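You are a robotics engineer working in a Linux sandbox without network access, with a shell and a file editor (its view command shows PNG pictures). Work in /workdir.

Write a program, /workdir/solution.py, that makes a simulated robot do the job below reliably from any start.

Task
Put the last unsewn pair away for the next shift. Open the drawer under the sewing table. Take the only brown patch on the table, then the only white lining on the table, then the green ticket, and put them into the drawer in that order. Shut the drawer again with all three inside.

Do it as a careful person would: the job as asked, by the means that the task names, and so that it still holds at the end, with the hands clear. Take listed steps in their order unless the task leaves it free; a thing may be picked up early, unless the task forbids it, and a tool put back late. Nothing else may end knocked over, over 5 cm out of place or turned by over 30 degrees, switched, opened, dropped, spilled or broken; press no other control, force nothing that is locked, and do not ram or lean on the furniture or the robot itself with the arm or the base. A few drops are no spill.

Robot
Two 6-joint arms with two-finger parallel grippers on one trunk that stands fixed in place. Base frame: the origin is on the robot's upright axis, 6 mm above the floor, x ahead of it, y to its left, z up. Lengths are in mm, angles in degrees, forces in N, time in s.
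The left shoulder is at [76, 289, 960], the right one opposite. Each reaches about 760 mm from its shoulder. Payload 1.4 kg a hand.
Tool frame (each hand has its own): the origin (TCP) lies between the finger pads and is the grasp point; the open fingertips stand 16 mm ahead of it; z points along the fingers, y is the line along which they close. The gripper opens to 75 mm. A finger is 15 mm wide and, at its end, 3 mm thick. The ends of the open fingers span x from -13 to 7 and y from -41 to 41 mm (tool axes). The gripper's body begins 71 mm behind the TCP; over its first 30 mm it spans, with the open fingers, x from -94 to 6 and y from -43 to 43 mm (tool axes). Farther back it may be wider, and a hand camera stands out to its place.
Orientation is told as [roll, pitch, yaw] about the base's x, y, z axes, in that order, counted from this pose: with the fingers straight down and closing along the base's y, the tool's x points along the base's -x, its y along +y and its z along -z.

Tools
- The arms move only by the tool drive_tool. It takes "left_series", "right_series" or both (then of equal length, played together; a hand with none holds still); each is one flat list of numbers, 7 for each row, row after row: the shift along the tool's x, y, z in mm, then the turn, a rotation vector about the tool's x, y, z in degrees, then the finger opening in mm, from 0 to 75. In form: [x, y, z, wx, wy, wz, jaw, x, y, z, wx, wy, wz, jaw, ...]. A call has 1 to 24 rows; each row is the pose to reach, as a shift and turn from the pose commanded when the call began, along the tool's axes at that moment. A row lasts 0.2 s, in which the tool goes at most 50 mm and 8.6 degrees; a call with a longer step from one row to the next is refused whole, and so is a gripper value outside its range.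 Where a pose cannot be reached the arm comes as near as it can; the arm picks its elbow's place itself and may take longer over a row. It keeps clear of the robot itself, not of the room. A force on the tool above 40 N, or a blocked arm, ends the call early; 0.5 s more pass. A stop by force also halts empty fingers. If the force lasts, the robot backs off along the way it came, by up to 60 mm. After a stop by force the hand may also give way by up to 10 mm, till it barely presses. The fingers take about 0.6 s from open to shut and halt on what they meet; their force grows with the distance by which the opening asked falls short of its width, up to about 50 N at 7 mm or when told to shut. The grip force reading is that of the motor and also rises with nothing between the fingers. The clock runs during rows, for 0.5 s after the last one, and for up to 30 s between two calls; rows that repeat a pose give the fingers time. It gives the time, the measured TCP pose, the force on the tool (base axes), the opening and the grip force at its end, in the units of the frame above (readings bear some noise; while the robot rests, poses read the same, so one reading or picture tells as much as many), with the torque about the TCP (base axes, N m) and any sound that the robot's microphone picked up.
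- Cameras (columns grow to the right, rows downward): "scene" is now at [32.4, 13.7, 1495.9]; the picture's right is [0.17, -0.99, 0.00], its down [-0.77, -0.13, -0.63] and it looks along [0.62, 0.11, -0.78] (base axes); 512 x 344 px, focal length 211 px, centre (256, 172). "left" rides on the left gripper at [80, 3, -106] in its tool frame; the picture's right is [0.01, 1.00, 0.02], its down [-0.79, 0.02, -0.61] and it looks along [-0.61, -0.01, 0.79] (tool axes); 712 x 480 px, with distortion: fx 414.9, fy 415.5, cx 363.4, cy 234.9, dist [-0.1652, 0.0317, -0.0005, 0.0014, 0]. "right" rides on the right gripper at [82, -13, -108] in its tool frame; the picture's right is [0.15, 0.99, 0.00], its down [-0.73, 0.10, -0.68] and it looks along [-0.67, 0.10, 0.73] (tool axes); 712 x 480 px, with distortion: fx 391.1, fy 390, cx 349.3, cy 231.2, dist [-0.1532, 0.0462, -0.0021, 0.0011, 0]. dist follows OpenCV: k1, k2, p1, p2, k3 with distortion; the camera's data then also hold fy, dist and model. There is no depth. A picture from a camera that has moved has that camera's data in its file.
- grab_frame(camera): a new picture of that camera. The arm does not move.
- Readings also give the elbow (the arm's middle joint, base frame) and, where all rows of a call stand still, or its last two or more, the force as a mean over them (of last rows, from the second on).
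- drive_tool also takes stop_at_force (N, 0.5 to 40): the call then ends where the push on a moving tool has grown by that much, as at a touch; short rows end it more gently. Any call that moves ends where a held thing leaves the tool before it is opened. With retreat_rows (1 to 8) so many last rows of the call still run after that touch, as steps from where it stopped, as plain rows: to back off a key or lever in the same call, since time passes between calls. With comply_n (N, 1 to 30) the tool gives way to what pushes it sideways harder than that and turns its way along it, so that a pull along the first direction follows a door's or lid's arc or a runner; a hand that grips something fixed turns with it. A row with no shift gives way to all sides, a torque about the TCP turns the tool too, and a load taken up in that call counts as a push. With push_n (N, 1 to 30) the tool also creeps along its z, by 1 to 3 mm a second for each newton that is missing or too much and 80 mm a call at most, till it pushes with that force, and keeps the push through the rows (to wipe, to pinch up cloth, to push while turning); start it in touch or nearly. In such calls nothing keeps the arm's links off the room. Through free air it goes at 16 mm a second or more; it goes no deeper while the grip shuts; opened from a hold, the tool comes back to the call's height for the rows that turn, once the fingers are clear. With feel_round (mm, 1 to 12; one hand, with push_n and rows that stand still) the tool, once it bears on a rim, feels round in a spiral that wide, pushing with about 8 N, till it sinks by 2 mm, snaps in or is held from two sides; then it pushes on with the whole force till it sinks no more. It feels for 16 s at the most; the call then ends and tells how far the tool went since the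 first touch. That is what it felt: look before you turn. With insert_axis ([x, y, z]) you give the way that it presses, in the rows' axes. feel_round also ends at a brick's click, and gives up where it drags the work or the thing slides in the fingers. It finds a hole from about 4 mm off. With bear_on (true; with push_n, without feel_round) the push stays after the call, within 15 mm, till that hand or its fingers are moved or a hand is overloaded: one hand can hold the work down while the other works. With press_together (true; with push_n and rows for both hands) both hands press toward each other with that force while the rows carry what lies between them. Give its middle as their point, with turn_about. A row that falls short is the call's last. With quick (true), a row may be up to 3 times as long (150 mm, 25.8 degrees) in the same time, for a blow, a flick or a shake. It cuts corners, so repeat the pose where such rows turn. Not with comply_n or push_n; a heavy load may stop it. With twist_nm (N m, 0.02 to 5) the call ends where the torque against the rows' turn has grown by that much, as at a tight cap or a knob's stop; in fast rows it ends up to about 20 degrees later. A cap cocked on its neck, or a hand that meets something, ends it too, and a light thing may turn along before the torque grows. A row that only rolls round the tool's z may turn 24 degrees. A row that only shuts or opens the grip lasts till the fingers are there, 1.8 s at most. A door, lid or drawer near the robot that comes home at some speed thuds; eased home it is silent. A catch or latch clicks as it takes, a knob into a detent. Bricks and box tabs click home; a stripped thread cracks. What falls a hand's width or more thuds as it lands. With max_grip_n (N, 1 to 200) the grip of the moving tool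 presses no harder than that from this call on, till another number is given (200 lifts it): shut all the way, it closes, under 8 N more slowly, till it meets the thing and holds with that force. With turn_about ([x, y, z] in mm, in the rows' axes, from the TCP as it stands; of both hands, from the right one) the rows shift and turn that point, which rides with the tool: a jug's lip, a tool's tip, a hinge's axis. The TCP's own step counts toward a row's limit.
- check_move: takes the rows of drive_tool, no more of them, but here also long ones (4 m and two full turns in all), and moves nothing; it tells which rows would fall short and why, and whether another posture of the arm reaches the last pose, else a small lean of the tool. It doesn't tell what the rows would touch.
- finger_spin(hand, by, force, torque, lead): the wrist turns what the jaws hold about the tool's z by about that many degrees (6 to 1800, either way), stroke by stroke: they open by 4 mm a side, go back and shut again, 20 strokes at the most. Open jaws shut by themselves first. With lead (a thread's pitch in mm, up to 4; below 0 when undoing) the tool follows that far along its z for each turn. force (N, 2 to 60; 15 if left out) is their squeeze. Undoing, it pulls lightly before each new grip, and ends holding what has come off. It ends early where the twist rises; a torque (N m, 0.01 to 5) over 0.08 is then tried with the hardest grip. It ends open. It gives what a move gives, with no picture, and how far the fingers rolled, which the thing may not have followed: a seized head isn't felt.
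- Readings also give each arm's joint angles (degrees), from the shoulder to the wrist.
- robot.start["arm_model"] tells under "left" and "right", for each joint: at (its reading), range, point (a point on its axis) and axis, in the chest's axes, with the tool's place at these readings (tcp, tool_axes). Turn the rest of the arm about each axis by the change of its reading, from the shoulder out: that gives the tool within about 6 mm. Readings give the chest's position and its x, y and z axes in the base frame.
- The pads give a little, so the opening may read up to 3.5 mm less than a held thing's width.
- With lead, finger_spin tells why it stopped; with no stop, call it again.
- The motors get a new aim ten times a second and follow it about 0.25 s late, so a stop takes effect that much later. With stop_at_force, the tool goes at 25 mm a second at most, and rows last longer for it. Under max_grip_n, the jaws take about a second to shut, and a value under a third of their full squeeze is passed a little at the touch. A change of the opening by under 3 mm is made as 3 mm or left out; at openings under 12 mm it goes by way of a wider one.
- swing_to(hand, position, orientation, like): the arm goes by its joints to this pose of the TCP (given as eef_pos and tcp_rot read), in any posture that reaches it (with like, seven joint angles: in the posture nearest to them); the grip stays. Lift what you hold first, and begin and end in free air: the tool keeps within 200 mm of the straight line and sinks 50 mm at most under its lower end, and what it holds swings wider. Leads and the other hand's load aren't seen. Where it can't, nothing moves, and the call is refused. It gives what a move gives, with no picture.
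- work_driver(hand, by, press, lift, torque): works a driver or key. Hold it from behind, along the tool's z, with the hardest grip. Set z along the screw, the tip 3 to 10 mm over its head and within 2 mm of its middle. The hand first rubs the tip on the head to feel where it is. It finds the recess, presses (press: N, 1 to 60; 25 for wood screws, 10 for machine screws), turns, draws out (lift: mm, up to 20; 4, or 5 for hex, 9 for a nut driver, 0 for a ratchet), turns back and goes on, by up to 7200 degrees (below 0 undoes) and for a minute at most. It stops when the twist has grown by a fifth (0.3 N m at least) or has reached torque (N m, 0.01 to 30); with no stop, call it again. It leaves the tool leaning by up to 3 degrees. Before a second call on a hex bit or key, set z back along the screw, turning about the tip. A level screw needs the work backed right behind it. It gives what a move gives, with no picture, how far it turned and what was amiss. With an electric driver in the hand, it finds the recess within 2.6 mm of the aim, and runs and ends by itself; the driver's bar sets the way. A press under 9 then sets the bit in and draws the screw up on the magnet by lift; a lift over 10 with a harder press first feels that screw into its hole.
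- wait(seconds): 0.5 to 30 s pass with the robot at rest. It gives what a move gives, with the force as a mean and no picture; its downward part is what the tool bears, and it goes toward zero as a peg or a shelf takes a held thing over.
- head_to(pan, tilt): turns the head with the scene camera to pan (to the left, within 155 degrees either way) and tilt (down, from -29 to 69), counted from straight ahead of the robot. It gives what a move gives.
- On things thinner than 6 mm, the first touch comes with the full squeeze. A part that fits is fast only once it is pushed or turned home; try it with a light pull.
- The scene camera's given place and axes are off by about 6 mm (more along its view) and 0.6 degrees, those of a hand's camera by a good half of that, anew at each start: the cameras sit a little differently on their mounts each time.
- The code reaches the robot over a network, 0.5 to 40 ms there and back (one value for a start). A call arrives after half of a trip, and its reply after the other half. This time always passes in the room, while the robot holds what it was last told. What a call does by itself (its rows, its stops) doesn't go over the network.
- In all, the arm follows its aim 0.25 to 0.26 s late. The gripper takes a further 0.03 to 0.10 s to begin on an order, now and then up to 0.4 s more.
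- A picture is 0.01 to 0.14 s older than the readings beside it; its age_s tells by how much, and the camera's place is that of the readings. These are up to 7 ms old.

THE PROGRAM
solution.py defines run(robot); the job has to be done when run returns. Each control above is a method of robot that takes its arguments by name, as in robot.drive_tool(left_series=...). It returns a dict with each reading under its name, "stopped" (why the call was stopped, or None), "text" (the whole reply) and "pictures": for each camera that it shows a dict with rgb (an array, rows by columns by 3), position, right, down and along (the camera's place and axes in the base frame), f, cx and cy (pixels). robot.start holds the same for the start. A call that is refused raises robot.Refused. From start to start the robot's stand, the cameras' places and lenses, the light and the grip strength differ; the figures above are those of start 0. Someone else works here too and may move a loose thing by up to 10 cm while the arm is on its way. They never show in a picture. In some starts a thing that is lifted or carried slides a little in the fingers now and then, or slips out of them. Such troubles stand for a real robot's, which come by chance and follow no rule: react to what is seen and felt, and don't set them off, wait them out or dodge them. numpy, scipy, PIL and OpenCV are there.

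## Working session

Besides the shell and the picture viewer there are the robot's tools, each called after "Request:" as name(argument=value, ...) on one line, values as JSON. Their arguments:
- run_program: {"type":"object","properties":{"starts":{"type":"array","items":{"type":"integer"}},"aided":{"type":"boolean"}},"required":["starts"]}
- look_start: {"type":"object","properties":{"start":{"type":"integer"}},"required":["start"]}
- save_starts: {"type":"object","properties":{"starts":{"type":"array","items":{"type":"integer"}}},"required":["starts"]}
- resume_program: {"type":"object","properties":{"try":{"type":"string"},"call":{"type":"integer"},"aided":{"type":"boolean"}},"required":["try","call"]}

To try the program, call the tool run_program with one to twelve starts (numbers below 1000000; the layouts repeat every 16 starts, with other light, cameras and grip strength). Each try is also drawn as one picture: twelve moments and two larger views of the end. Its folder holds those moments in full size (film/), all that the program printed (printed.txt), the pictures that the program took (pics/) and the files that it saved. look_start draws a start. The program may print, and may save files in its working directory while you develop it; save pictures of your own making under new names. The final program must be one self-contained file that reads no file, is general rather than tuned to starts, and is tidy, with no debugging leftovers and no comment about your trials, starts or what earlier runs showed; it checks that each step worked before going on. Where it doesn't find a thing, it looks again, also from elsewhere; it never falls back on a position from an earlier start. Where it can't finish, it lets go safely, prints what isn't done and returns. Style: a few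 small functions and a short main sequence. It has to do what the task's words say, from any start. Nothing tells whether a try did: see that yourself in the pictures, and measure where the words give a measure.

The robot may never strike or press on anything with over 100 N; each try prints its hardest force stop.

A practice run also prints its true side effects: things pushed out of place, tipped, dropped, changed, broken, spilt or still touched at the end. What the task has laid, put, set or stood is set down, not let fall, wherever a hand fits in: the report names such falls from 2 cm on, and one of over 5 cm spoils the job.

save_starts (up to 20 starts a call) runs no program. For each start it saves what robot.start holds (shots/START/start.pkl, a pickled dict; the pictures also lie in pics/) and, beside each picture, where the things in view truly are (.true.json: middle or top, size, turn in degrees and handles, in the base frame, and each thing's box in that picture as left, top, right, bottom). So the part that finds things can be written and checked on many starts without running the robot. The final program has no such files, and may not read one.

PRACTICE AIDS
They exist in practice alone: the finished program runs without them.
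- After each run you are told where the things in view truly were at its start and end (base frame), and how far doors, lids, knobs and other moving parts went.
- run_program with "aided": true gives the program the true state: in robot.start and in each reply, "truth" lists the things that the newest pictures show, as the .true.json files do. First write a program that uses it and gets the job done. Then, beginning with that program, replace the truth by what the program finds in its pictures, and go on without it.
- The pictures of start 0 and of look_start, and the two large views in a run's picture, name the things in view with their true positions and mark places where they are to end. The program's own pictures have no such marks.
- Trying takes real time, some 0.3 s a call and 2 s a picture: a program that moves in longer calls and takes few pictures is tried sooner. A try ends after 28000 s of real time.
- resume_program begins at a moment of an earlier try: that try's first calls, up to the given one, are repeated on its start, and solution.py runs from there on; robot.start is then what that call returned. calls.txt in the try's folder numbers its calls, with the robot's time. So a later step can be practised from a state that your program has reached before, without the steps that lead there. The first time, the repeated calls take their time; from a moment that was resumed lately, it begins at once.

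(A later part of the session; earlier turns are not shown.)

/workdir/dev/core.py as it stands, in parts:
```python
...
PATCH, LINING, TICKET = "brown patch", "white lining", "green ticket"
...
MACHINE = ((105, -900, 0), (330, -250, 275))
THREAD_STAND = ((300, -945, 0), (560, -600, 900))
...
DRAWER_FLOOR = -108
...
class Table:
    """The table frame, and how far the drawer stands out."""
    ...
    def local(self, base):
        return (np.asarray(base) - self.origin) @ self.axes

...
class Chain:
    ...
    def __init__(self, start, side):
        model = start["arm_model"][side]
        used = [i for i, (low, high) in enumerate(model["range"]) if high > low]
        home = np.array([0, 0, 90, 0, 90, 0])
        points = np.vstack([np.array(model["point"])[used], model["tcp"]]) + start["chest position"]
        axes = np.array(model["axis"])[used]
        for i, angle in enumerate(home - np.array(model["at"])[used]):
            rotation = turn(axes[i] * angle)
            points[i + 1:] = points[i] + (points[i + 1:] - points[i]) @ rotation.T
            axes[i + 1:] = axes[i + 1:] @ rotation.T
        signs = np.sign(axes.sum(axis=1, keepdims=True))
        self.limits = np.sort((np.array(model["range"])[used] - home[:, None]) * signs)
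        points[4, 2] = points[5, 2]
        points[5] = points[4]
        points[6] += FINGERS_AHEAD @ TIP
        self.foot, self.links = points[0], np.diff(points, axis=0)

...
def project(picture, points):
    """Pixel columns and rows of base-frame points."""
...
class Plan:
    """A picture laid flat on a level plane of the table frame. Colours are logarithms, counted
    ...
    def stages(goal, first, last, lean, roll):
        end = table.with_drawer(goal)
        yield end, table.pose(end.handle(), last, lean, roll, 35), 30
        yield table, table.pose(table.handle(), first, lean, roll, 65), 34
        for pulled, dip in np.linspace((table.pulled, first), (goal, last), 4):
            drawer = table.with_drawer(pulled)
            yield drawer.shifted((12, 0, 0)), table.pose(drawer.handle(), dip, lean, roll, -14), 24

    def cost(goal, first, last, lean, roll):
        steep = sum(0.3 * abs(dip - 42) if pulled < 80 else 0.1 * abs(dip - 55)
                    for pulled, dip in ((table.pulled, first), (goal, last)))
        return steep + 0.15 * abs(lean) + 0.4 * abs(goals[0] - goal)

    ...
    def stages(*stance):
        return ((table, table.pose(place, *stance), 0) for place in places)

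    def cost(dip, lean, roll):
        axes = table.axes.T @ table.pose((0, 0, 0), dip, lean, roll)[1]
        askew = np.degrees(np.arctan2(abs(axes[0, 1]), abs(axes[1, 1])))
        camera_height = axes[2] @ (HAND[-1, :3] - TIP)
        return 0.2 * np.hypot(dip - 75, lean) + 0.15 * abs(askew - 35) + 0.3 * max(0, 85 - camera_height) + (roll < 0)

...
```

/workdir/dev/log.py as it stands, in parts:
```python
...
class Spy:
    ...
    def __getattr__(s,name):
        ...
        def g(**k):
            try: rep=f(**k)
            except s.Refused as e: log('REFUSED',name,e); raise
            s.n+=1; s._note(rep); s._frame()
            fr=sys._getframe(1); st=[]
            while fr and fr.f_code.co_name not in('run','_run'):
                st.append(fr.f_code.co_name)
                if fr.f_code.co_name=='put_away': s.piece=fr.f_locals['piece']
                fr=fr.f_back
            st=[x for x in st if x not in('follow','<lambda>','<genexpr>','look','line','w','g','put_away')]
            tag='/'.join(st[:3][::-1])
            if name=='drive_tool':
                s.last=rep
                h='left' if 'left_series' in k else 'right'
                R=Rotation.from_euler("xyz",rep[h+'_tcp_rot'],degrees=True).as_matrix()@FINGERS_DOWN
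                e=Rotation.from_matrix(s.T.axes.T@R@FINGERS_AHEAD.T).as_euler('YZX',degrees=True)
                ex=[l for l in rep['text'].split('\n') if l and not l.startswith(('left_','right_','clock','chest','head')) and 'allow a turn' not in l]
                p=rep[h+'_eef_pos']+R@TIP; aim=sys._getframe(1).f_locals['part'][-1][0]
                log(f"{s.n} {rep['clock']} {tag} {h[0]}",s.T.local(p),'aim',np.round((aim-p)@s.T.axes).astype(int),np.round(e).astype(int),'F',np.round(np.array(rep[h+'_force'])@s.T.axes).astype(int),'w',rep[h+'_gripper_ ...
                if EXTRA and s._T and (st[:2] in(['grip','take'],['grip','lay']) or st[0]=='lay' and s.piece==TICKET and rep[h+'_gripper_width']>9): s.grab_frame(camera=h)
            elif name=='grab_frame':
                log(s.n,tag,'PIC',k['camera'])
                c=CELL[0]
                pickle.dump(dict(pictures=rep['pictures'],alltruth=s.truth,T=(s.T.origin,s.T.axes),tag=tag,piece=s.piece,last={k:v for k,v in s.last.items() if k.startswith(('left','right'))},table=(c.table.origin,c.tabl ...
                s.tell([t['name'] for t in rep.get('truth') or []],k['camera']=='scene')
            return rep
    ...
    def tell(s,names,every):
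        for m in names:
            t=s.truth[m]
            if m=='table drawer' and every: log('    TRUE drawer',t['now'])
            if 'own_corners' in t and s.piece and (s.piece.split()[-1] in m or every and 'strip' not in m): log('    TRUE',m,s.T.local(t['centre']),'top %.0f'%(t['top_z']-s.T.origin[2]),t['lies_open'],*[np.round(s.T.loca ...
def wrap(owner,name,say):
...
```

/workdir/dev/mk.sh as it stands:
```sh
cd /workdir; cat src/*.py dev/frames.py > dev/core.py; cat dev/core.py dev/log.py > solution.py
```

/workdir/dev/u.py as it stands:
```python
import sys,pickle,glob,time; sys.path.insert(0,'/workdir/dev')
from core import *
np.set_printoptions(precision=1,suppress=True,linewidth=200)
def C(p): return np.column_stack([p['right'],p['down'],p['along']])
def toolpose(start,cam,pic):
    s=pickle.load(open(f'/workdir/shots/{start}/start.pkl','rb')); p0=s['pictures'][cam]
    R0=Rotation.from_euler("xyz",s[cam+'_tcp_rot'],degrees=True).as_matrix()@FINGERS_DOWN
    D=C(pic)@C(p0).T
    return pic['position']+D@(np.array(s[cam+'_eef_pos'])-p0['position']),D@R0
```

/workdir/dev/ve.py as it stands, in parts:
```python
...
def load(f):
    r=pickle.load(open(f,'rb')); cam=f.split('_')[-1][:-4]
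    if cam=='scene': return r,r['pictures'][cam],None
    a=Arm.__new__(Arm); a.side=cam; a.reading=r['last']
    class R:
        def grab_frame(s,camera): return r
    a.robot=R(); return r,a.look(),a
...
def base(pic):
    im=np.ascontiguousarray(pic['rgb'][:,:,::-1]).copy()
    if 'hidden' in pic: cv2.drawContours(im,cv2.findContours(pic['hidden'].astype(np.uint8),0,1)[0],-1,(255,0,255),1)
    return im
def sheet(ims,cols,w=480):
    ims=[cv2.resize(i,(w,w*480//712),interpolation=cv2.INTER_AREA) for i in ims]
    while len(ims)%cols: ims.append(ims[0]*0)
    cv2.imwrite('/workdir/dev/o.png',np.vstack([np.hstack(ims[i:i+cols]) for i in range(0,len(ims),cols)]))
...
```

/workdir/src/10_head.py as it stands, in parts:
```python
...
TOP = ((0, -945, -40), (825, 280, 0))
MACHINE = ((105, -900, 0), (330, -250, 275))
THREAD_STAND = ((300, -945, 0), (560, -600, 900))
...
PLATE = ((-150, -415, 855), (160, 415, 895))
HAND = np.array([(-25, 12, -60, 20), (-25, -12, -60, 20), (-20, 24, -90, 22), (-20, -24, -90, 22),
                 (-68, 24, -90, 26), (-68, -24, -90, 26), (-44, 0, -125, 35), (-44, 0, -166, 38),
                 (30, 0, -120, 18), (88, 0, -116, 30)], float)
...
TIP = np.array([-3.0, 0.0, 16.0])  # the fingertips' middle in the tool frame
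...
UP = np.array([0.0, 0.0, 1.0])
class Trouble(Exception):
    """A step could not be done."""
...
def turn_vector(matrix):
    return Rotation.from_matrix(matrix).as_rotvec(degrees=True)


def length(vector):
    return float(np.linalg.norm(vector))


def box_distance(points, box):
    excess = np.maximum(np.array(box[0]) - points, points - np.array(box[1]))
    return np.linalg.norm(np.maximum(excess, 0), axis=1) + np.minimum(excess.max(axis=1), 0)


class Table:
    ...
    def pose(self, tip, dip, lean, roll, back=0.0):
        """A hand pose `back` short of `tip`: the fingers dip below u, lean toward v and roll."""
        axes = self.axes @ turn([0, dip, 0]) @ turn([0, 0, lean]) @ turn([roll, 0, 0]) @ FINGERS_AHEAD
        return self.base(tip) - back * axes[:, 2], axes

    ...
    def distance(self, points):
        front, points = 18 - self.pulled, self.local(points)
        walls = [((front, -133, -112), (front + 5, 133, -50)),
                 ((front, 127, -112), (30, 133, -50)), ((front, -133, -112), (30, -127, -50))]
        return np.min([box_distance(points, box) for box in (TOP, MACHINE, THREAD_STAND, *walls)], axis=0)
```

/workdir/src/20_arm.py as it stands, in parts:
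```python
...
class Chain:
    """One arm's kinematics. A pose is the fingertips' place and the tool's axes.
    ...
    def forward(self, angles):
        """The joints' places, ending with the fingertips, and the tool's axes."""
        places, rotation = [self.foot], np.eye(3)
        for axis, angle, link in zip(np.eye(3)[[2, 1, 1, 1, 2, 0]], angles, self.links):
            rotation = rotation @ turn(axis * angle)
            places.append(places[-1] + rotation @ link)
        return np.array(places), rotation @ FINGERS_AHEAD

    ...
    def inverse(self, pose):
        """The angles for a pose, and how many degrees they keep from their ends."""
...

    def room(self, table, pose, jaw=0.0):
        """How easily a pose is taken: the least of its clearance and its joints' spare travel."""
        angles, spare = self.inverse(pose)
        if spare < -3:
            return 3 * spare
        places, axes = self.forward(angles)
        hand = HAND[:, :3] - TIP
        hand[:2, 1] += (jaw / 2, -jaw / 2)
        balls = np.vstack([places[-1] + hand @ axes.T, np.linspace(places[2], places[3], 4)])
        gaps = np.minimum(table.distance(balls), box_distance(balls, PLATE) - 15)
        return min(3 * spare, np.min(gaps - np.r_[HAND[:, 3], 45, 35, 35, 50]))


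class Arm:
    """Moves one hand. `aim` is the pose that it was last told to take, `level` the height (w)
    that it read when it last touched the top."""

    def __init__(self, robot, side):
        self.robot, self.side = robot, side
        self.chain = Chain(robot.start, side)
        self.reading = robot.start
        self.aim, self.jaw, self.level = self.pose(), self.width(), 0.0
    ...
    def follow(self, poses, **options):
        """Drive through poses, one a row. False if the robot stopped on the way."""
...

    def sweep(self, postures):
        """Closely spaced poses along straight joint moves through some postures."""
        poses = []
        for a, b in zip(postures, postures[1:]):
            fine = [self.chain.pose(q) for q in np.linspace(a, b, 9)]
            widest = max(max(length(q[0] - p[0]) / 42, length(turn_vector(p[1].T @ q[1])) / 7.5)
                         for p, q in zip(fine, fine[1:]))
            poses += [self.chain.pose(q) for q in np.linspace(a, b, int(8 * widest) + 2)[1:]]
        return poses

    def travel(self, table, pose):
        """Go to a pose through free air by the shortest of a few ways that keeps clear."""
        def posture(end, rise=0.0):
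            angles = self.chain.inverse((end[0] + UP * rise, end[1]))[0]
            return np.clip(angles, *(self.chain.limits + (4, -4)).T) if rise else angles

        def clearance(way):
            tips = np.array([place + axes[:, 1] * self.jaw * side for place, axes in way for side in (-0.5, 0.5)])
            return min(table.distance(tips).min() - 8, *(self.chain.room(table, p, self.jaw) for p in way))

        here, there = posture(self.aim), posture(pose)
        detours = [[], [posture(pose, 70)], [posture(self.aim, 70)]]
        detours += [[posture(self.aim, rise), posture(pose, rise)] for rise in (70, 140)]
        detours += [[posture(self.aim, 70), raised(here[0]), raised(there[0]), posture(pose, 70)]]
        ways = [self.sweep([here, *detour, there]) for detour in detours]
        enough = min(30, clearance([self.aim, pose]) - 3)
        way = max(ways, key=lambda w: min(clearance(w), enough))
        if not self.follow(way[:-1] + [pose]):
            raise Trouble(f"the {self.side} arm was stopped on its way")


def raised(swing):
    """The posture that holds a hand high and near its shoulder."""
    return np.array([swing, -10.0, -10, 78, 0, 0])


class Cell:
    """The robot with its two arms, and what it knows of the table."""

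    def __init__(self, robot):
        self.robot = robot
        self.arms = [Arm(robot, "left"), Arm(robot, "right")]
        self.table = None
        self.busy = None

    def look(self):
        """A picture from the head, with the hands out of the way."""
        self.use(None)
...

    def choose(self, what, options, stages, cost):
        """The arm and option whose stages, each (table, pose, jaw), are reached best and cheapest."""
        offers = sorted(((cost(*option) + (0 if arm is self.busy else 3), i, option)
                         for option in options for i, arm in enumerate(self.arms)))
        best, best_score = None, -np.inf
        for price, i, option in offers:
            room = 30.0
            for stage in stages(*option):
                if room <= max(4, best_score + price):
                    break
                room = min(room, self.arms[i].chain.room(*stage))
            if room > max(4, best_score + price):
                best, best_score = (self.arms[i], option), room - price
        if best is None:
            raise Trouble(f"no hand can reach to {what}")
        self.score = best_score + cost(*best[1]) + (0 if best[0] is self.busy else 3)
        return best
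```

View /workdir/dev/o.png

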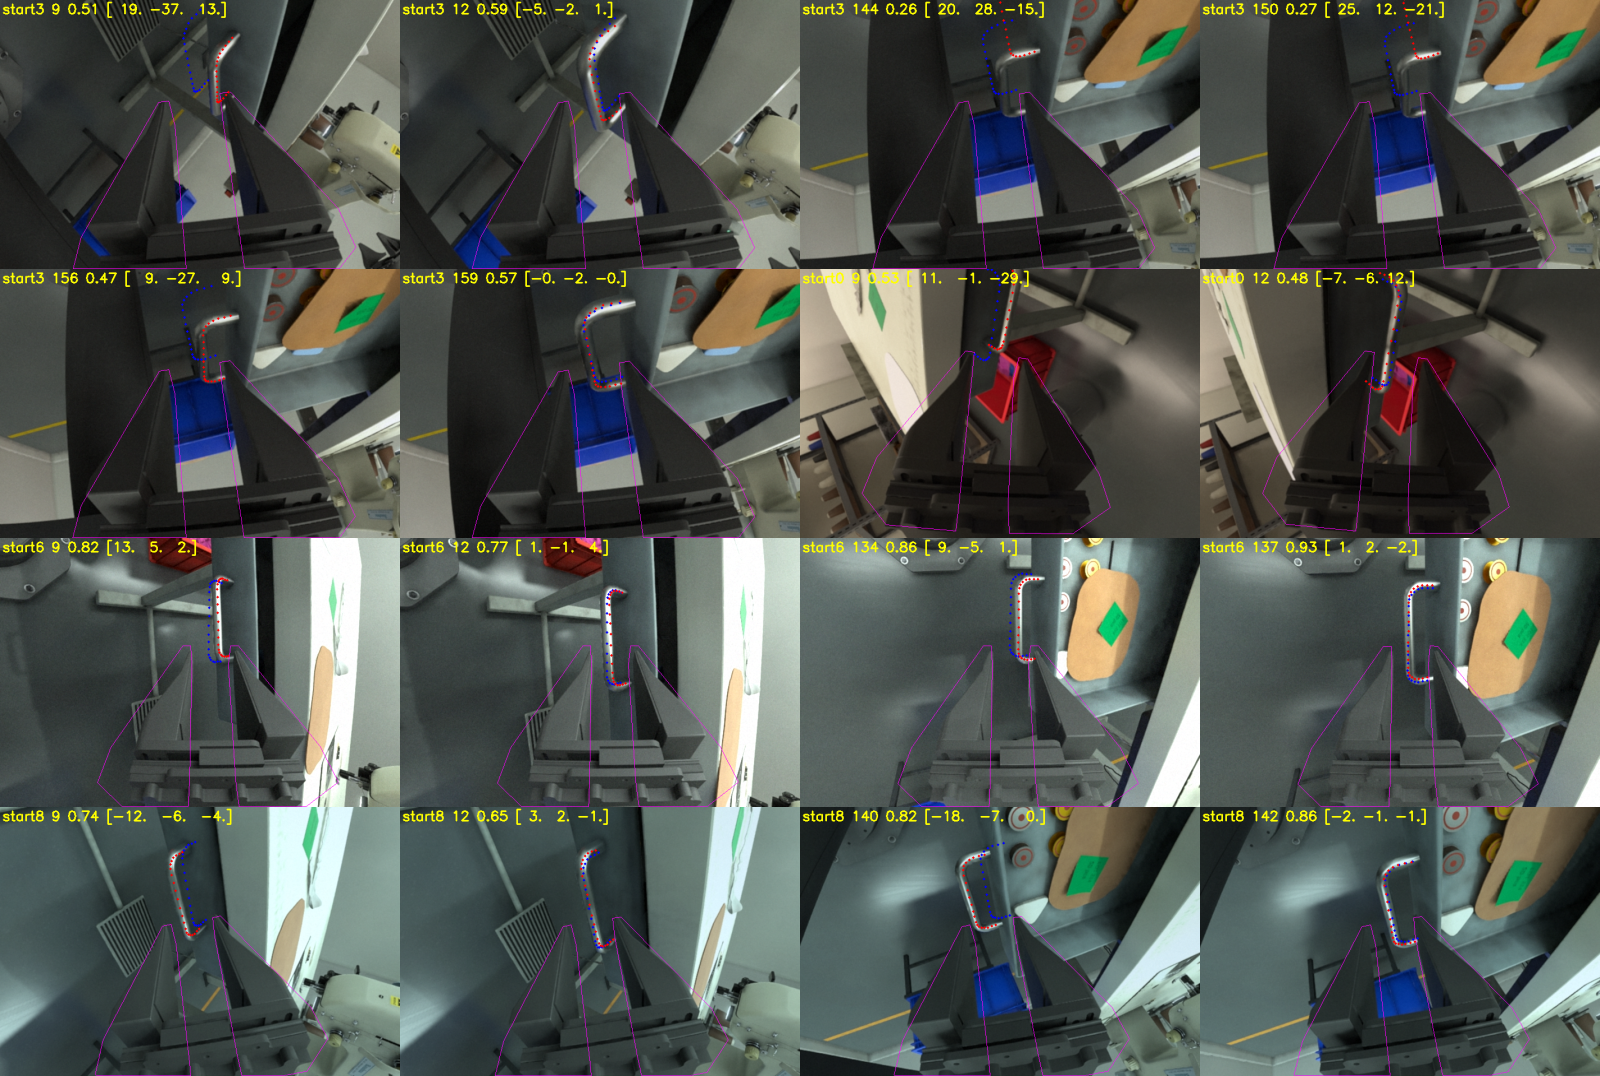

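```bash
cd /workdir/dev && cat > t.py <<'E'
from ve import *
ims=[]
for f,box in [('009_start3/f144_left',(250,40,500,230)),('009_start3/f009_left',(280,30,530,220)),('009_start0/f097_right',None),('009_start0/f118_right',None),('009_start3/f079_scene',None),('009_start0/f081_scene',None)]:
    g=glob.glob('/workdir/runs/'+f+'.pkl')
    if not g: print('no',f); continue
    r,p,a=load(g[0]); im=base(p)
    if box: im=im[box[1]:box[3],box[0]:box[2]]; im=np.uint8(255*(im/255.)**0.6)
    ims.append(cv2.resize(im,(712,480),interpolation=cv2.INTER_CUBIC))
sheet(ims,2,712)
E
python3 t.py; ls ../runs/009_start3/*scene*
```

```text
../runs/009_start3/f002_scene.pkl
../runs/009_start3/f006_scene.pkl
../runs/009_start3/f023_scene.pkl
../runs/009_start3/f024_scene.pkl
../runs/009_start3/f077_scene.pkl
../runs/009_start3/f078_scene.pkl
../runs/009_start3/f079_scene.pkl
../runs/009_start3/f141_scene.pkl
../runs/009_start3/f147_scene.pkl
../runs/009_start3/f153_scene.pkl
../runs/009_start3/f174_scene.pkl
```

View /workdir/dev/o.png

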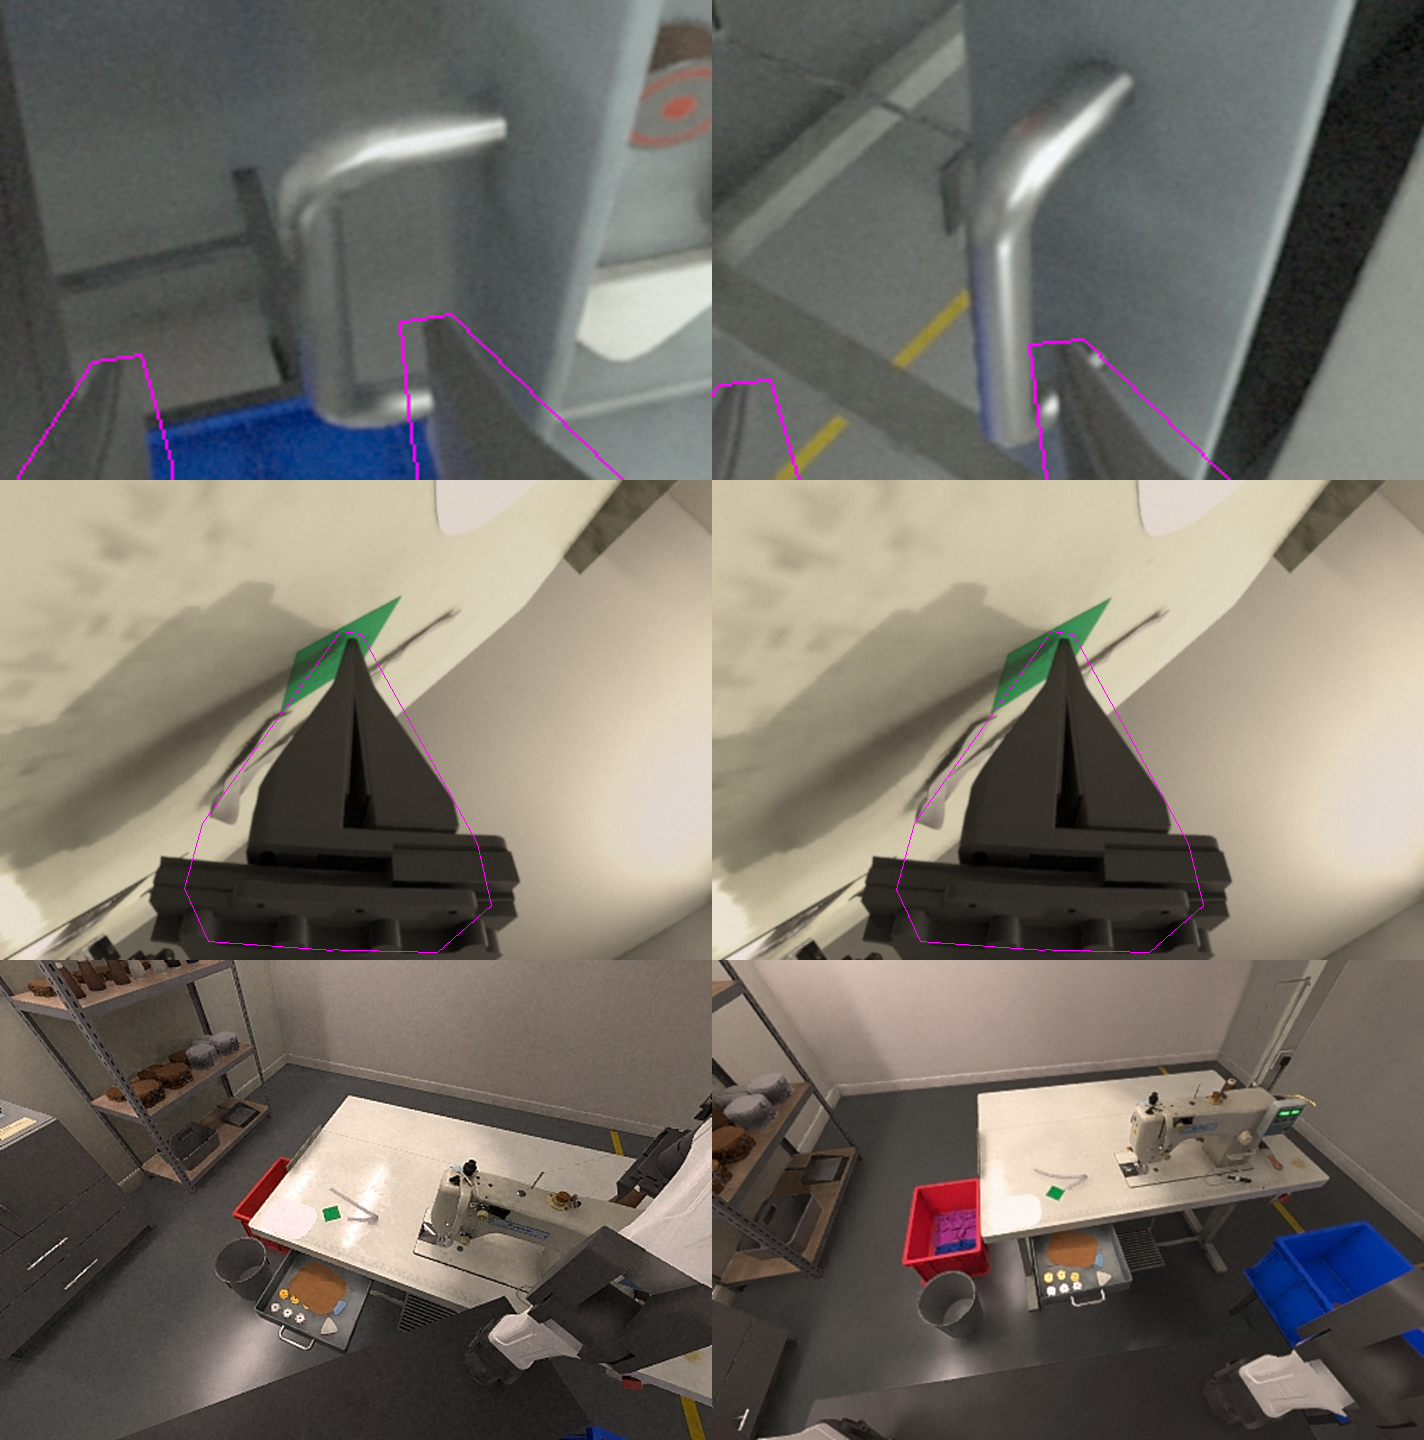

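```bash
cd /workdir/dev && cat > t.py <<'E'
from ve import *
ims=[]
for d in ['008_start7','009_start0','009_start3','009_start6','009_start8']:
    seen=set()
    for f in sorted(glob.glob(f'/workdir/runs/{d}/f*_scene.pkl')):
        r,p,a=load(f)
        if not r['table'] or r['table'][2]<150: continue
        T=Table(*r['T']); key=tuple(T.local(t['centre'])[2]<-50 for n,t in r['alltruth'].items() if 'own_corners' in t)
        if key in seen: continue
        seen.add(key)
        t=Table(*r['table']); P=Plan(p,t,DRAWER_FLOOR+8)
        ins=(P.places[...,0]<10)&(P.places[...,0]>25-t.pulled)&(np.abs(P.places[...,1])<125)
        print(f[14:],key,np.round(np.nanpercentile(P.light[ins],[10,30,50,70,80,90,97]),2).tolist(),[int(ndimage.binary_opening(P.masks[k]&ins,iterations=4).sum()*4) for k in P.masks])
        im=np.uint8(np.clip(np.nan_to_num(np.exp(P.light))*200,0,255))[:130,100:260][::-1,::-1]; im=cv2.cvtColor(im,8)
        im[P.masks[LINING][:130,100:260][::-1,::-1],0]=255
        ims.append(im)
sheet(ims,6,250)
for f in ['009_start0/f097_right','009_start0/f118_right']:
    r,p,a=load('/workdir/runs/'+f+'.pkl'); t=Table(**pickle.load(open('/workdir/runs/'+f.replace('/f','/a').replace('right','edge')+'.pkl','rb'))[0])
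    P=Plan(p,t); print(P.masks[TICKET].sum()*4,ndimage.binary_opening(P.masks[TICKET],iterations=2).sum()*4, t.local(p['position']))
E
python3 t.py; grep -n -A12 '^96 ' ../runs/009_start0/log.txt | cut -c1-170
```

```text
008_start7/f022_scene.pkl (np.False_, np.False_, np.False_, np.False_) [-1.07, -0.91, -0.74, -0.66, -0.63, -0.58, -0.27] [2232, 15304, 0]
008_start7/f076_scene.pkl (np.True_, np.False_, np.False_, np.False_) [-1.09, -0.9, -0.77, -0.68, -0.65, -0.62, -0.58] [21784, 2964, 0]
008_start7/f145_scene.pkl (np.True_, np.True_, np.False_, np.False_) [-1.03, -0.83, -0.67, -0.16, 0.02, 0.06, 0.09] [1816, 22812, 0]
009_start0/f024_scene.pkl (np.False_, np.False_, np.False_, np.False_) [-1.09, -0.73, -0.55, -0.46, -0.44, -0.3, -0.06] [0, 28532, 0]
009_start0/f080_scene.pkl (np.True_, np.False_, np.False_, np.False_) [-1.13, -0.78, -0.7, -0.53, -0.46, -0.28, -0.03] [16528, 18360, 0]
009_start3/f023_scene.pkl (np.False_, np.False_, np.False_, np.False_) [-1.01, -0.8, -0.61, -0.54, -0.49, -0.45, -0.23] [2516, 25624, 0]
009_start3/f077_scene.pkl (np.True_, np.False_, np.False_, np.False_) [-1.18, -0.89, -0.84, -0.7, -0.62, -0.53, -0.24] [21468, 11576, 0]
009_start3/f141_scene.pkl (np.True_, np.False_, np.True_, np.False_) [-1.19, -0.92, -0.85, -0.75, -0.64, -0.54, -0.25] [18048, 9932, 2296]
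009_start6/f022_scene.pkl (np.False_, np.False_, np.False_, np.False_) [-0.89, -0.74, -0.59, -0.48, -0.45, -0.41, -0.18] [1952, 25644, 0]
009_start6/f071_scene.pkl (np.True_, np.False_, np.False_, np.False_) [-0.91, -0.76, -0.63, -0.56, -0.54, -0.51, -0.39] [21864, 9320, 0]
009_start6/f132_scene.pkl (np.True_, np.False_, np.True_, np.False_) [-0.97, -0.8, -0.66, -0.57, -0.55, -0.51, -0.39] [18628, 9268, 2472]
009_start8/f024_scene.pkl (np.False_, np.False_, np.False_, np.False_) [-0.96, -0.73, -0.49, -0.39, -0.35, -0.17, -0.04] [0, 25752, 0]
009_start8/f076_scene.pkl (np.True_, np.False_, np.False_, np.False_) [-1.0, -0.76, -0.68, -0.58, -0.47, -0.3, -0.06] [18312, 13916, 0]
009_start8/f137_scene.pkl (np.True_, np.False_, np.True_, np.False_) [-1.06, -0.84, -0.69, -0.5, -0.43, -0.21, -0.06] [12568, 16752, 2264]
748 620 [-8.8 52.1 46.5]
704 572 [-4.6 55.  45.9]
163:96 120.4 slide_to_edge/shift r [132.8  34.3  -1.9] aim [ -7  -3 -15] [43 15 50] F [-1  0  1] w 0.0 39
164-97 slide_to_edge/see_overhang PIC right
165-    TRUE green bundle ticket [134.9  33.1   0.1] top 0 1.0 [133  68   0] [98 31  0] [138  -2   0] [172  36   0]
166-      > find_edge  0.01 30 1.2 None
167-      > outline green ticket NONE
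168-98 121.7 slide_to_edge/relax r [133.3  34.8  -1.4] aim [ 0 -1 -1] [43 15 50] F [ 2  1 -1] w 0.0 39
169-99 123.3 slide_to_edge/shift r [131.2  35.   22.6] aim [ 5 -1 15] [44 15 50] F [-4  0 -2] w 0.0 39
170-100 slide_to_edge/see_overhang PIC right
171-    TRUE green bundle ticket [133.9  33.2   0.1] top 0 1.0 [130  69   0] [96 30  0] [137  -2   0] [171  37   0]
172-      > find_edge  0.01 28 -6.0 None
173-      > outline green ticket [102.  -4.] [162.  58.] mid [132.  27.]
174-101 127.8 use/park/travel r [-109.9 -451.   296.1] aim [-4  2  2] [ 55 -21  56] F [ 5 -4  3] w 0.0 38
175-102 130.7 use/park/travel r [-444.9 -444.5  368. ] aim [-3  2 -2] [ 82 -31  74] F [ 2 -2  5] w 0.0 38
```

View /workdir/dev/o.png

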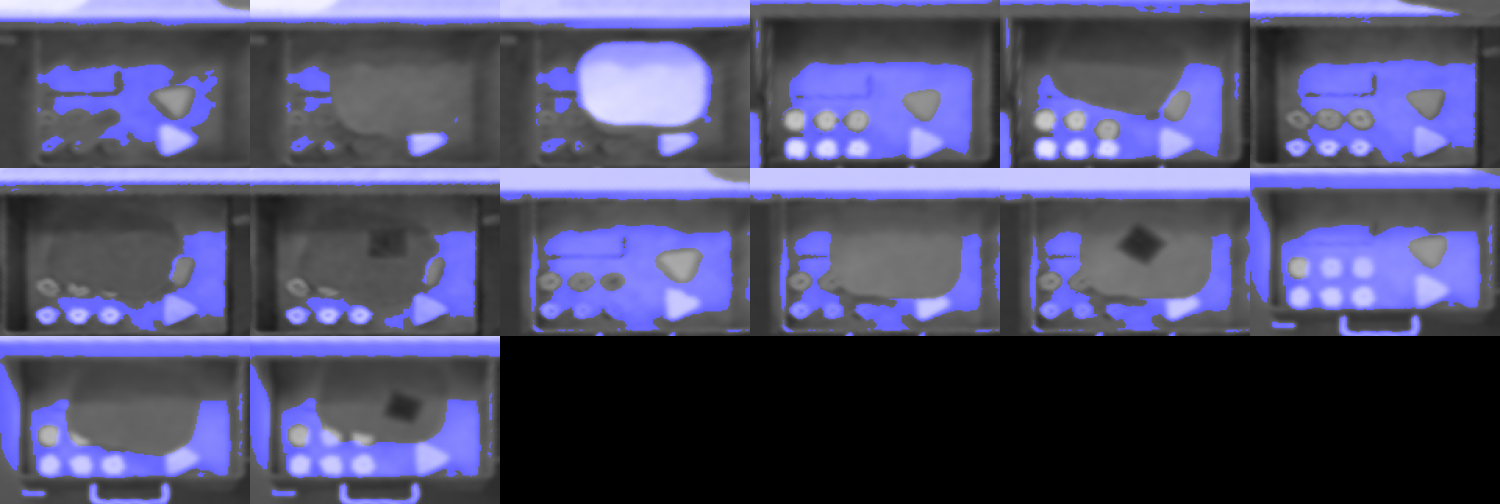

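```bash
cd /workdir/dev && cat > t.py <<'E'
from ve import *
r,p,a=load('/workdir/runs/009_start3/f006_scene.pkl'); T=Table(*r['T'])
for n,t in r['alltruth'].items():
    c=t.get('centre') or t.get('top') or t.get('middle') or (t.get('handles') or [None])[0]
    if c is not None and abs(T.local(c)[1]+300)<800 and T.local(c)[2]>-20 and -100<T.local(c)[0]<900: print(n,np.round(T.local(c)),t.get('size'),t.get('top_z',0) and round(t['top_z']-T.origin[2]))
ims=[]
def wire(im,p,T,box,col):
    lo,hi=np.array(box[0],float),np.array(box[1],float)
    for ax in range(3):
        for a in (0,1):
            for b in (0,1):
                s=lo.copy(); s[(ax+1)%3]=(lo,hi)[a][(ax+1)%3]; s[(ax+2)%3]=(lo,hi)[b][(ax+2)%3]; e=s.copy(); e[ax]=hi[ax]
                c,w=project(p,T.base(np.linspace(s,e,40)))
                for x,y in zip(c,w): cv2.circle(im,(int(x*3+1),int(y*3+1)),1,col,-1)
for d in ['009_start3','009_start0','009_start6','009_start8']:
    r,p,a=load(f'/workdir/runs/{d}/f006_scene.pkl'); T=Table(*r['T'])
    im=cv2.resize(base(p),None,fx=3,fy=3,interpolation=cv2.INTER_CUBIC); wire(im,p,T,MACHINE,(0,0,255)); wire(im,p,T,THREAD_STAND,(255,0,0))
    c,w=project(p,T.base(np.array([[200.,-550,150]]))); c=int(np.clip(c[0]*3,400,1536-400)); w=int(np.clip(w[0]*3,270,1032-270))
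    ims.append(im[w-270:w+270,c-400:c+400])
sheet(ims,2,712)
E
python3 t.py
```

```text
brown patch [  70. -120.    0.] None 0
white lining [ 76. 170.   0.] None 0
green bundle ticket [129.  32.   0.] None 0
upper tension knob [ 111. -340.  224.] None 0
main tension knob [ 116. -335.  109.] None 0
bobbin slide plate [ 185. -250.    0.] None 0
grey tie strip [188. -11.   1.] None 16
presser foot [ 197. -290.   41.] None 0
feed dog [ 185. -290.   -2.] None 0
gold bobbin [ 193. -486.  264.] [24.0, 24.0, 11.0] 0
winder latch [ 194. -510.  262.] None 0
foot pressure knob [ 207. -287.  271.] None 0
paint brush [ 154. -795.    7.] [165.0, 31.0, 16.0] 0
```

View /workdir/dev/o.png

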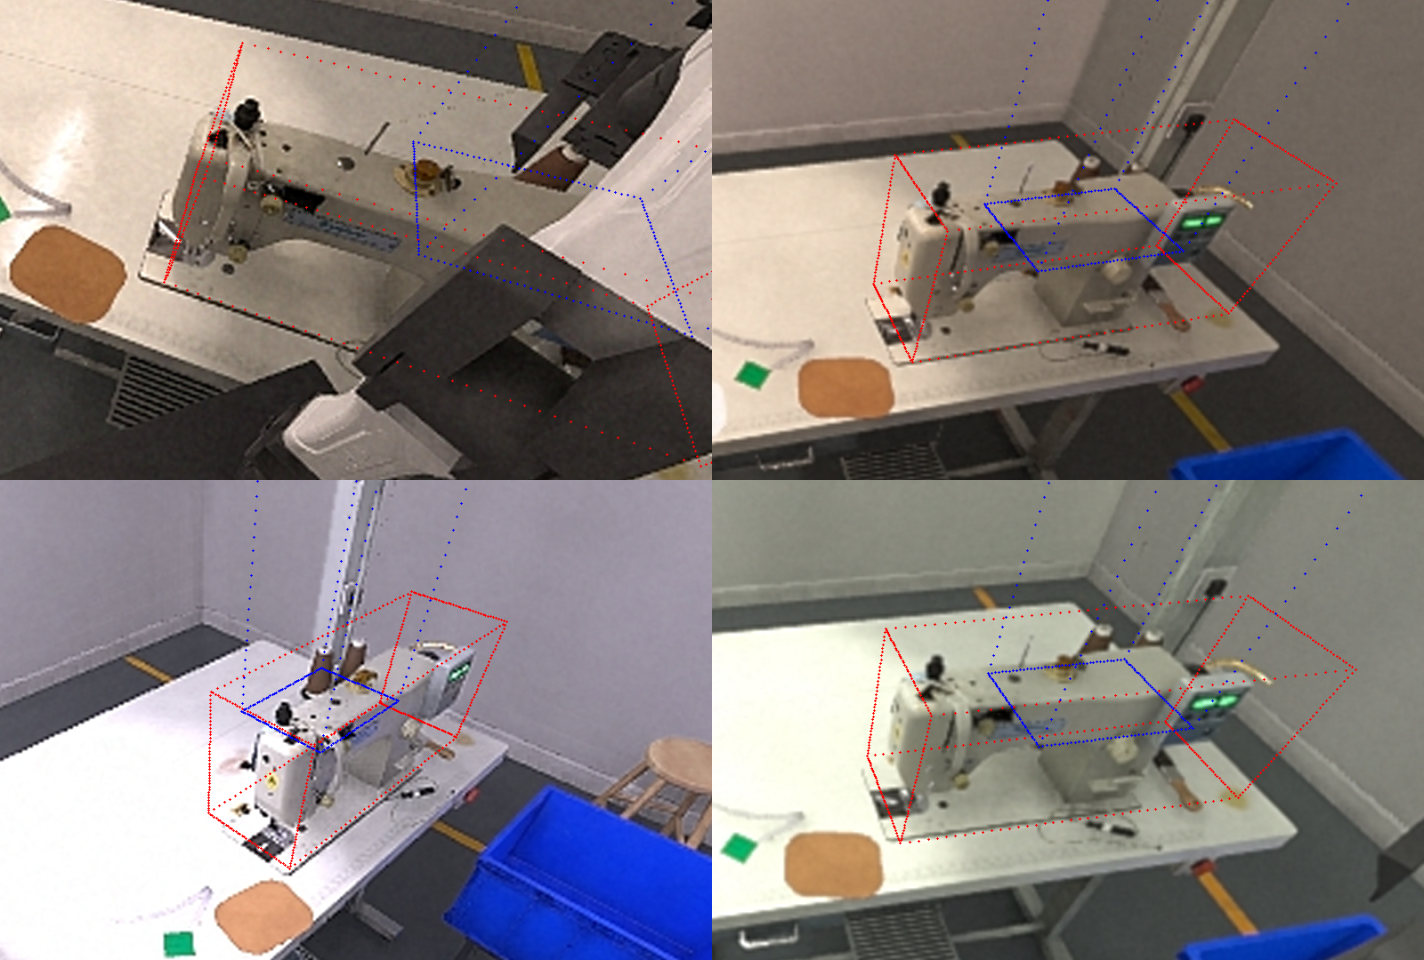

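```bash
cd /workdir && python3 - <<'E'
import re
def sub(f,a,b):
    s=open(f).read(); assert s.count(a)==1,(f,a,s.count(a)); open(f,'w').write(s.replace(a,b))
sub('src/10_head.py','MACHINE = ((105, -900, 0), (330, -250, 275))','MACHINE = ((90, -900, 0), (320, -245, 315))')
s=open('src/20_arm.py').read()
a=s.index('    def room(self'); b=s.index('class Arm:')
s=s[:a]+'''    def clearance(self, table, angles, jaw):
        """How far the hand (but for its fingers) and the forearm keep from the furniture and the trunk."""
        places, axes = self.forward(angles)
        hand = HAND[:, :3] - TIP
        hand[:2, 1] += (jaw / 2, -jaw / 2)
        balls = np.vstack([places[-1] + hand @ axes.T, np.linspace(places[2], places[3], 4)])
        gaps = np.minimum(table.distance(balls), box_distance(balls, PLATE) - 15)
        return np.min(gaps - np.r_[HAND[:, 3], 45, 35, 35, 50])

    def room(self, table, pose, jaw=0.0):
        """How easily a pose is taken: the least of its clearance and its joints' spare travel."""
        angles, spare = self.inverse(pose)
        return 3 * spare if spare < 0 else min(3 * spare, self.clearance(table, angles, jaw))

    def sweep(self, postures):
        """Closely spaced postures along straight joint moves through the given ones."""
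        way = []
        for a, b in zip(postures, postures[1:]):
            fine = [self.pose(angles) for angles in np.linspace(a, b, 9)]
            widest = max(max(length(q[0] - p[0]) / 36, length(turn_vector(p[1].T @ q[1])) / 7.5)
                         for p, q in zip(fine, fine[1:]))
            way += list(np.linspace(a, b, int(8 * widest) + 2)[1:])
        return way


'''+s[b:]
a=s.index('    def sweep(self, postures):\n        """Closely spaced poses'); b=s.index('class Cell:')
s=s[:a]+'''    def travel(self, table, pose):
        """Go to a pose through free air, by a short way that keeps well clear of everything."""
        def posture(end, rise=0.0):
            angles = self.chain.inverse((end[0] + UP * rise, end[1]))[0]
            return np.clip(angles, *(self.chain.limits + (4, -4)).T) if rise else angles

        def gap(angles):
            place, axes = self.chain.pose(angles)
            tips = place + np.outer((-0.5, 0.5), axes[:, 1] * self.jaw)
            return min(table.distance(tips).min() - 8, self.chain.clearance(table, angles, self.jaw))

        here, there = posture(self.aim), posture(pose)
        outs, ins = ([[], [posture(end, 70)], [posture(end, 150)], [posture(end, 70), raised(posture(end)[0])]]
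                     for end in (self.aim, pose))
        ways = [self.chain.sweep([here, *a, *b[::-1], there]) for a, b in product(outs, ins)]
        way, gaps = min(((way, np.array([gap(angles) for angles in way])) for way in ways),
                        key=lambda offer: np.sum(1 + np.maximum(50 - offer[1], 0) ** 2 / 80))
        if gaps.min() < min(12, gap(here) - 6, gap(there) - 6):
            raise Trouble(f"the {self.side} arm has no clear way")
        if not self.follow([self.chain.pose(angles) for angles in way[:-1]] + [pose]):
            raise Trouble(f"the {self.side} arm was stopped on its way")


def raised(swing):
    """The posture that holds a hand high and near its shoulder."""
    return np.array([swing, -18.0, -12, 78, 0, 0])


'''+s[b:]
s=s.replace('''        self.busy = None

    def look''','''        self.busy = None
        self.tried = []

    def look''')
a=s.index('    def choose(')
s=s[:a]+'''    def choose(self, what, options, stages, cost):
        """The arm and option whose stages, each (table, pose, jaw), are reached best and cheapest.
        What has been tried before in the same step costs more."""
        def price(arm, option):
            repeats = sum(key == (what, arm) and length(np.subtract(option, old)) < 20 for key, old in self.tried)
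            return cost(*option) + 3 * (arm is not self.busy) + 5 * repeats

        offers = sorted(((price(*offer), *offer) for offer in product(self.arms, options)), key=lambda o: o[0])
        best, best_score = None, -np.inf
        for expense, arm, option in offers:
            room = 30.0
            for stage in stages(*option):
                if room <= max(4, best_score + expense):
                    break
                room = min(room, arm.chain.room(*stage))
            if room > max(4, best_score + expense):
                best, best_score = (arm, option), room - expense
                self.score = room
        if best is None:
            raise Trouble(f"no hand can reach to {what}")
        self.tried.append(((what, best[0]), best[1]))
        return best


'''
open('src/20_arm.py','w').write(s)
E
cat dev/plan.py dev/fake.py; sh dev/mk.sh; cd dev; python3 - <<'E'
from u import *
s=pickle.load(open('/workdir/shots/0/start.pkl','rb')); c=Chain(s,'right'); print(c.limits, c.links)
for q in ([0,-10,-10,78,0,0],[0,-18,-12,78,0,0],[0,-25,-5,78,0,0],[0,-25,-15,80,0,0]): print(q,c.forward(q)[0][[2,3,6]])
E
```

```text
# offline check of the planner on all layouts
from u import *
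class R:
    def __init__(s,i): s.start=pickle.load(open(f'shots/{i}/start.pkl','rb'))
for i in map(int,sys.argv[1:]) if sys.argv[1:] else range(16):
    c=Cell(R(i)); c.table=Table(FRAMES[i][0],turn([0,0,FRAMES[i][1]]),10); t=time.time(); out=[]
    def say(n,r): out.append(f"{n} {r[0].side[0]}{list(map(int,r[1]))}<{c.score:.0f}>"); c.busy=r[0]; return r
    try:
        r=say('open',plan_drawer(c,(215,200,185))); c.table.pulled=r[1][0]
        for p,pl in((PATCH,(70,-120)),(LINING,(76,170)),(TICKET,(129,31))):
            c.busy=None; spot=plan_take(c,p,range(-85,101,15),pl[1])[1][0]
            say('\n     '+p[6:],plan_slide(c,[(*e,h) for e in(pl,(SIZES[p][0]/2-15,spot)) for h in(0,65)]))
            say('take',plan_take(c,p,[spot],spot))
        c.busy=None; say('shut',plan_drawer(c,(0,)))
    except Trouble as e: out.append('TROUBLE '+str(e))
    print(i,round(FRAMES[i][1]),'%.0fs'%(time.time()-t),*out)
# kinematic stand-in for the robot, to check planning offline
import sys,pickle,json,importlib.util,os,time
sys.path.insert(0,'/workdir/dev'); os.chdir('/workdir')
from tf import truth,rpy2R,R2rpy,rv,np
class Fake:
    Refused=RuntimeError
    def __init__(s,i):
        s.start=pickle.load(open(f'/workdir/shots/{i}/start.pkl','rb')); s.start['truth']=list(truth(i).values()); s.c=dict(s.start,text='')
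    def drive_tool(s,**k):
        for h in('left','right'):
            if h+'_series' in k:
                rows=np.reshape(k[h+'_series'],(-1,7)); d=np.diff(np.vstack([np.zeros(7),rows]),axis=0)
                Rs=[np.eye(3)]+[rv(r[3:6]) for r in rows]
                assert len(rows)<=24 and np.linalg.norm(d[:,:3],axis=1).max()<=50,d
                if np.linalg.norm(d[:,3:6],axis=1).max()>8.6: print('ROTSTEP',np.linalg.norm(d[:,3:6],axis=1).max())
                R=rpy2R(s.c[h+'_tcp_rot']); s.c[h+'_eef_pos']=list(s.c[h+'_eef_pos']+R@rows[-1,:3]); s.c[h+'_tcp_rot']=list(R2rpy(R@rv(rows[-1,3:6]))); s.c[h+'_gripper_width']=rows[-1,6]
        s.c['clock']=round(s.c['clock']+.5+.2*len(rows),1); return dict(s.c)
    def head_to(s,**k): return dict(s.c)
    def grab_frame(s,camera): return dict(s.c,pictures={camera:{}})
if __name__=='__main__':
  for i in map(int,sys.argv[1:]):
    os.chdir('/workdir'); f=Fake(i); os.makedirs('/tmp/fk',exist_ok=True); os.chdir('/tmp/fk')
    sp=importlib.util.spec_from_file_location('s','/workdir/solution.py'); m=importlib.util.module_from_spec(sp); sp.loader.exec_module(m)
    print('START',i); t=time.time()
    try: m.run(f)
    except m.Trouble as e: print('TROUBLE',e)
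    print('END',f.c['clock'],round(time.time()-t,1))
[[-148.  173.]
 [ -88.  118.]
 [ -88.   85.]
 [ -88.   88.]
 [ -88.   88.]
 [-118.  118.]] [[ 20.    0.1  40.9]
 [  0.   -0.1 264. ]
 [245.    0.   60. ]
 [ 74.   -0.    0. ]
 [  0.    0.    0. ]
 [182.3  -0.  -41. ]]
[0, -10, -10, 78, 0, 0] [[  34.1 -300.1 1219.9]
 [ 243.7 -300.1 1360. ]
 [ 344.8 -300.1 1121. ]]
[0, -18, -12, 78, 0, 0] [[  -1.6 -300.1 1211. ]
 [ 180.5 -300.1 1385.4]
 [ 321.5 -300.1 1167.5]]
[0, -25, -5, 78, 0, 0] [[ -31.6 -300.1 1199.2]
 [ 150.5 -300.1 1373.6]
 [ 291.5 -300.1 1155.7]]
[0, -25, -15, 80, 0, 0] [[ -31.6 -300.1 1199.2]
 [ 117.4 -300.1 1402.6]
 [ 287.4 -300.1 1206.5]]
```

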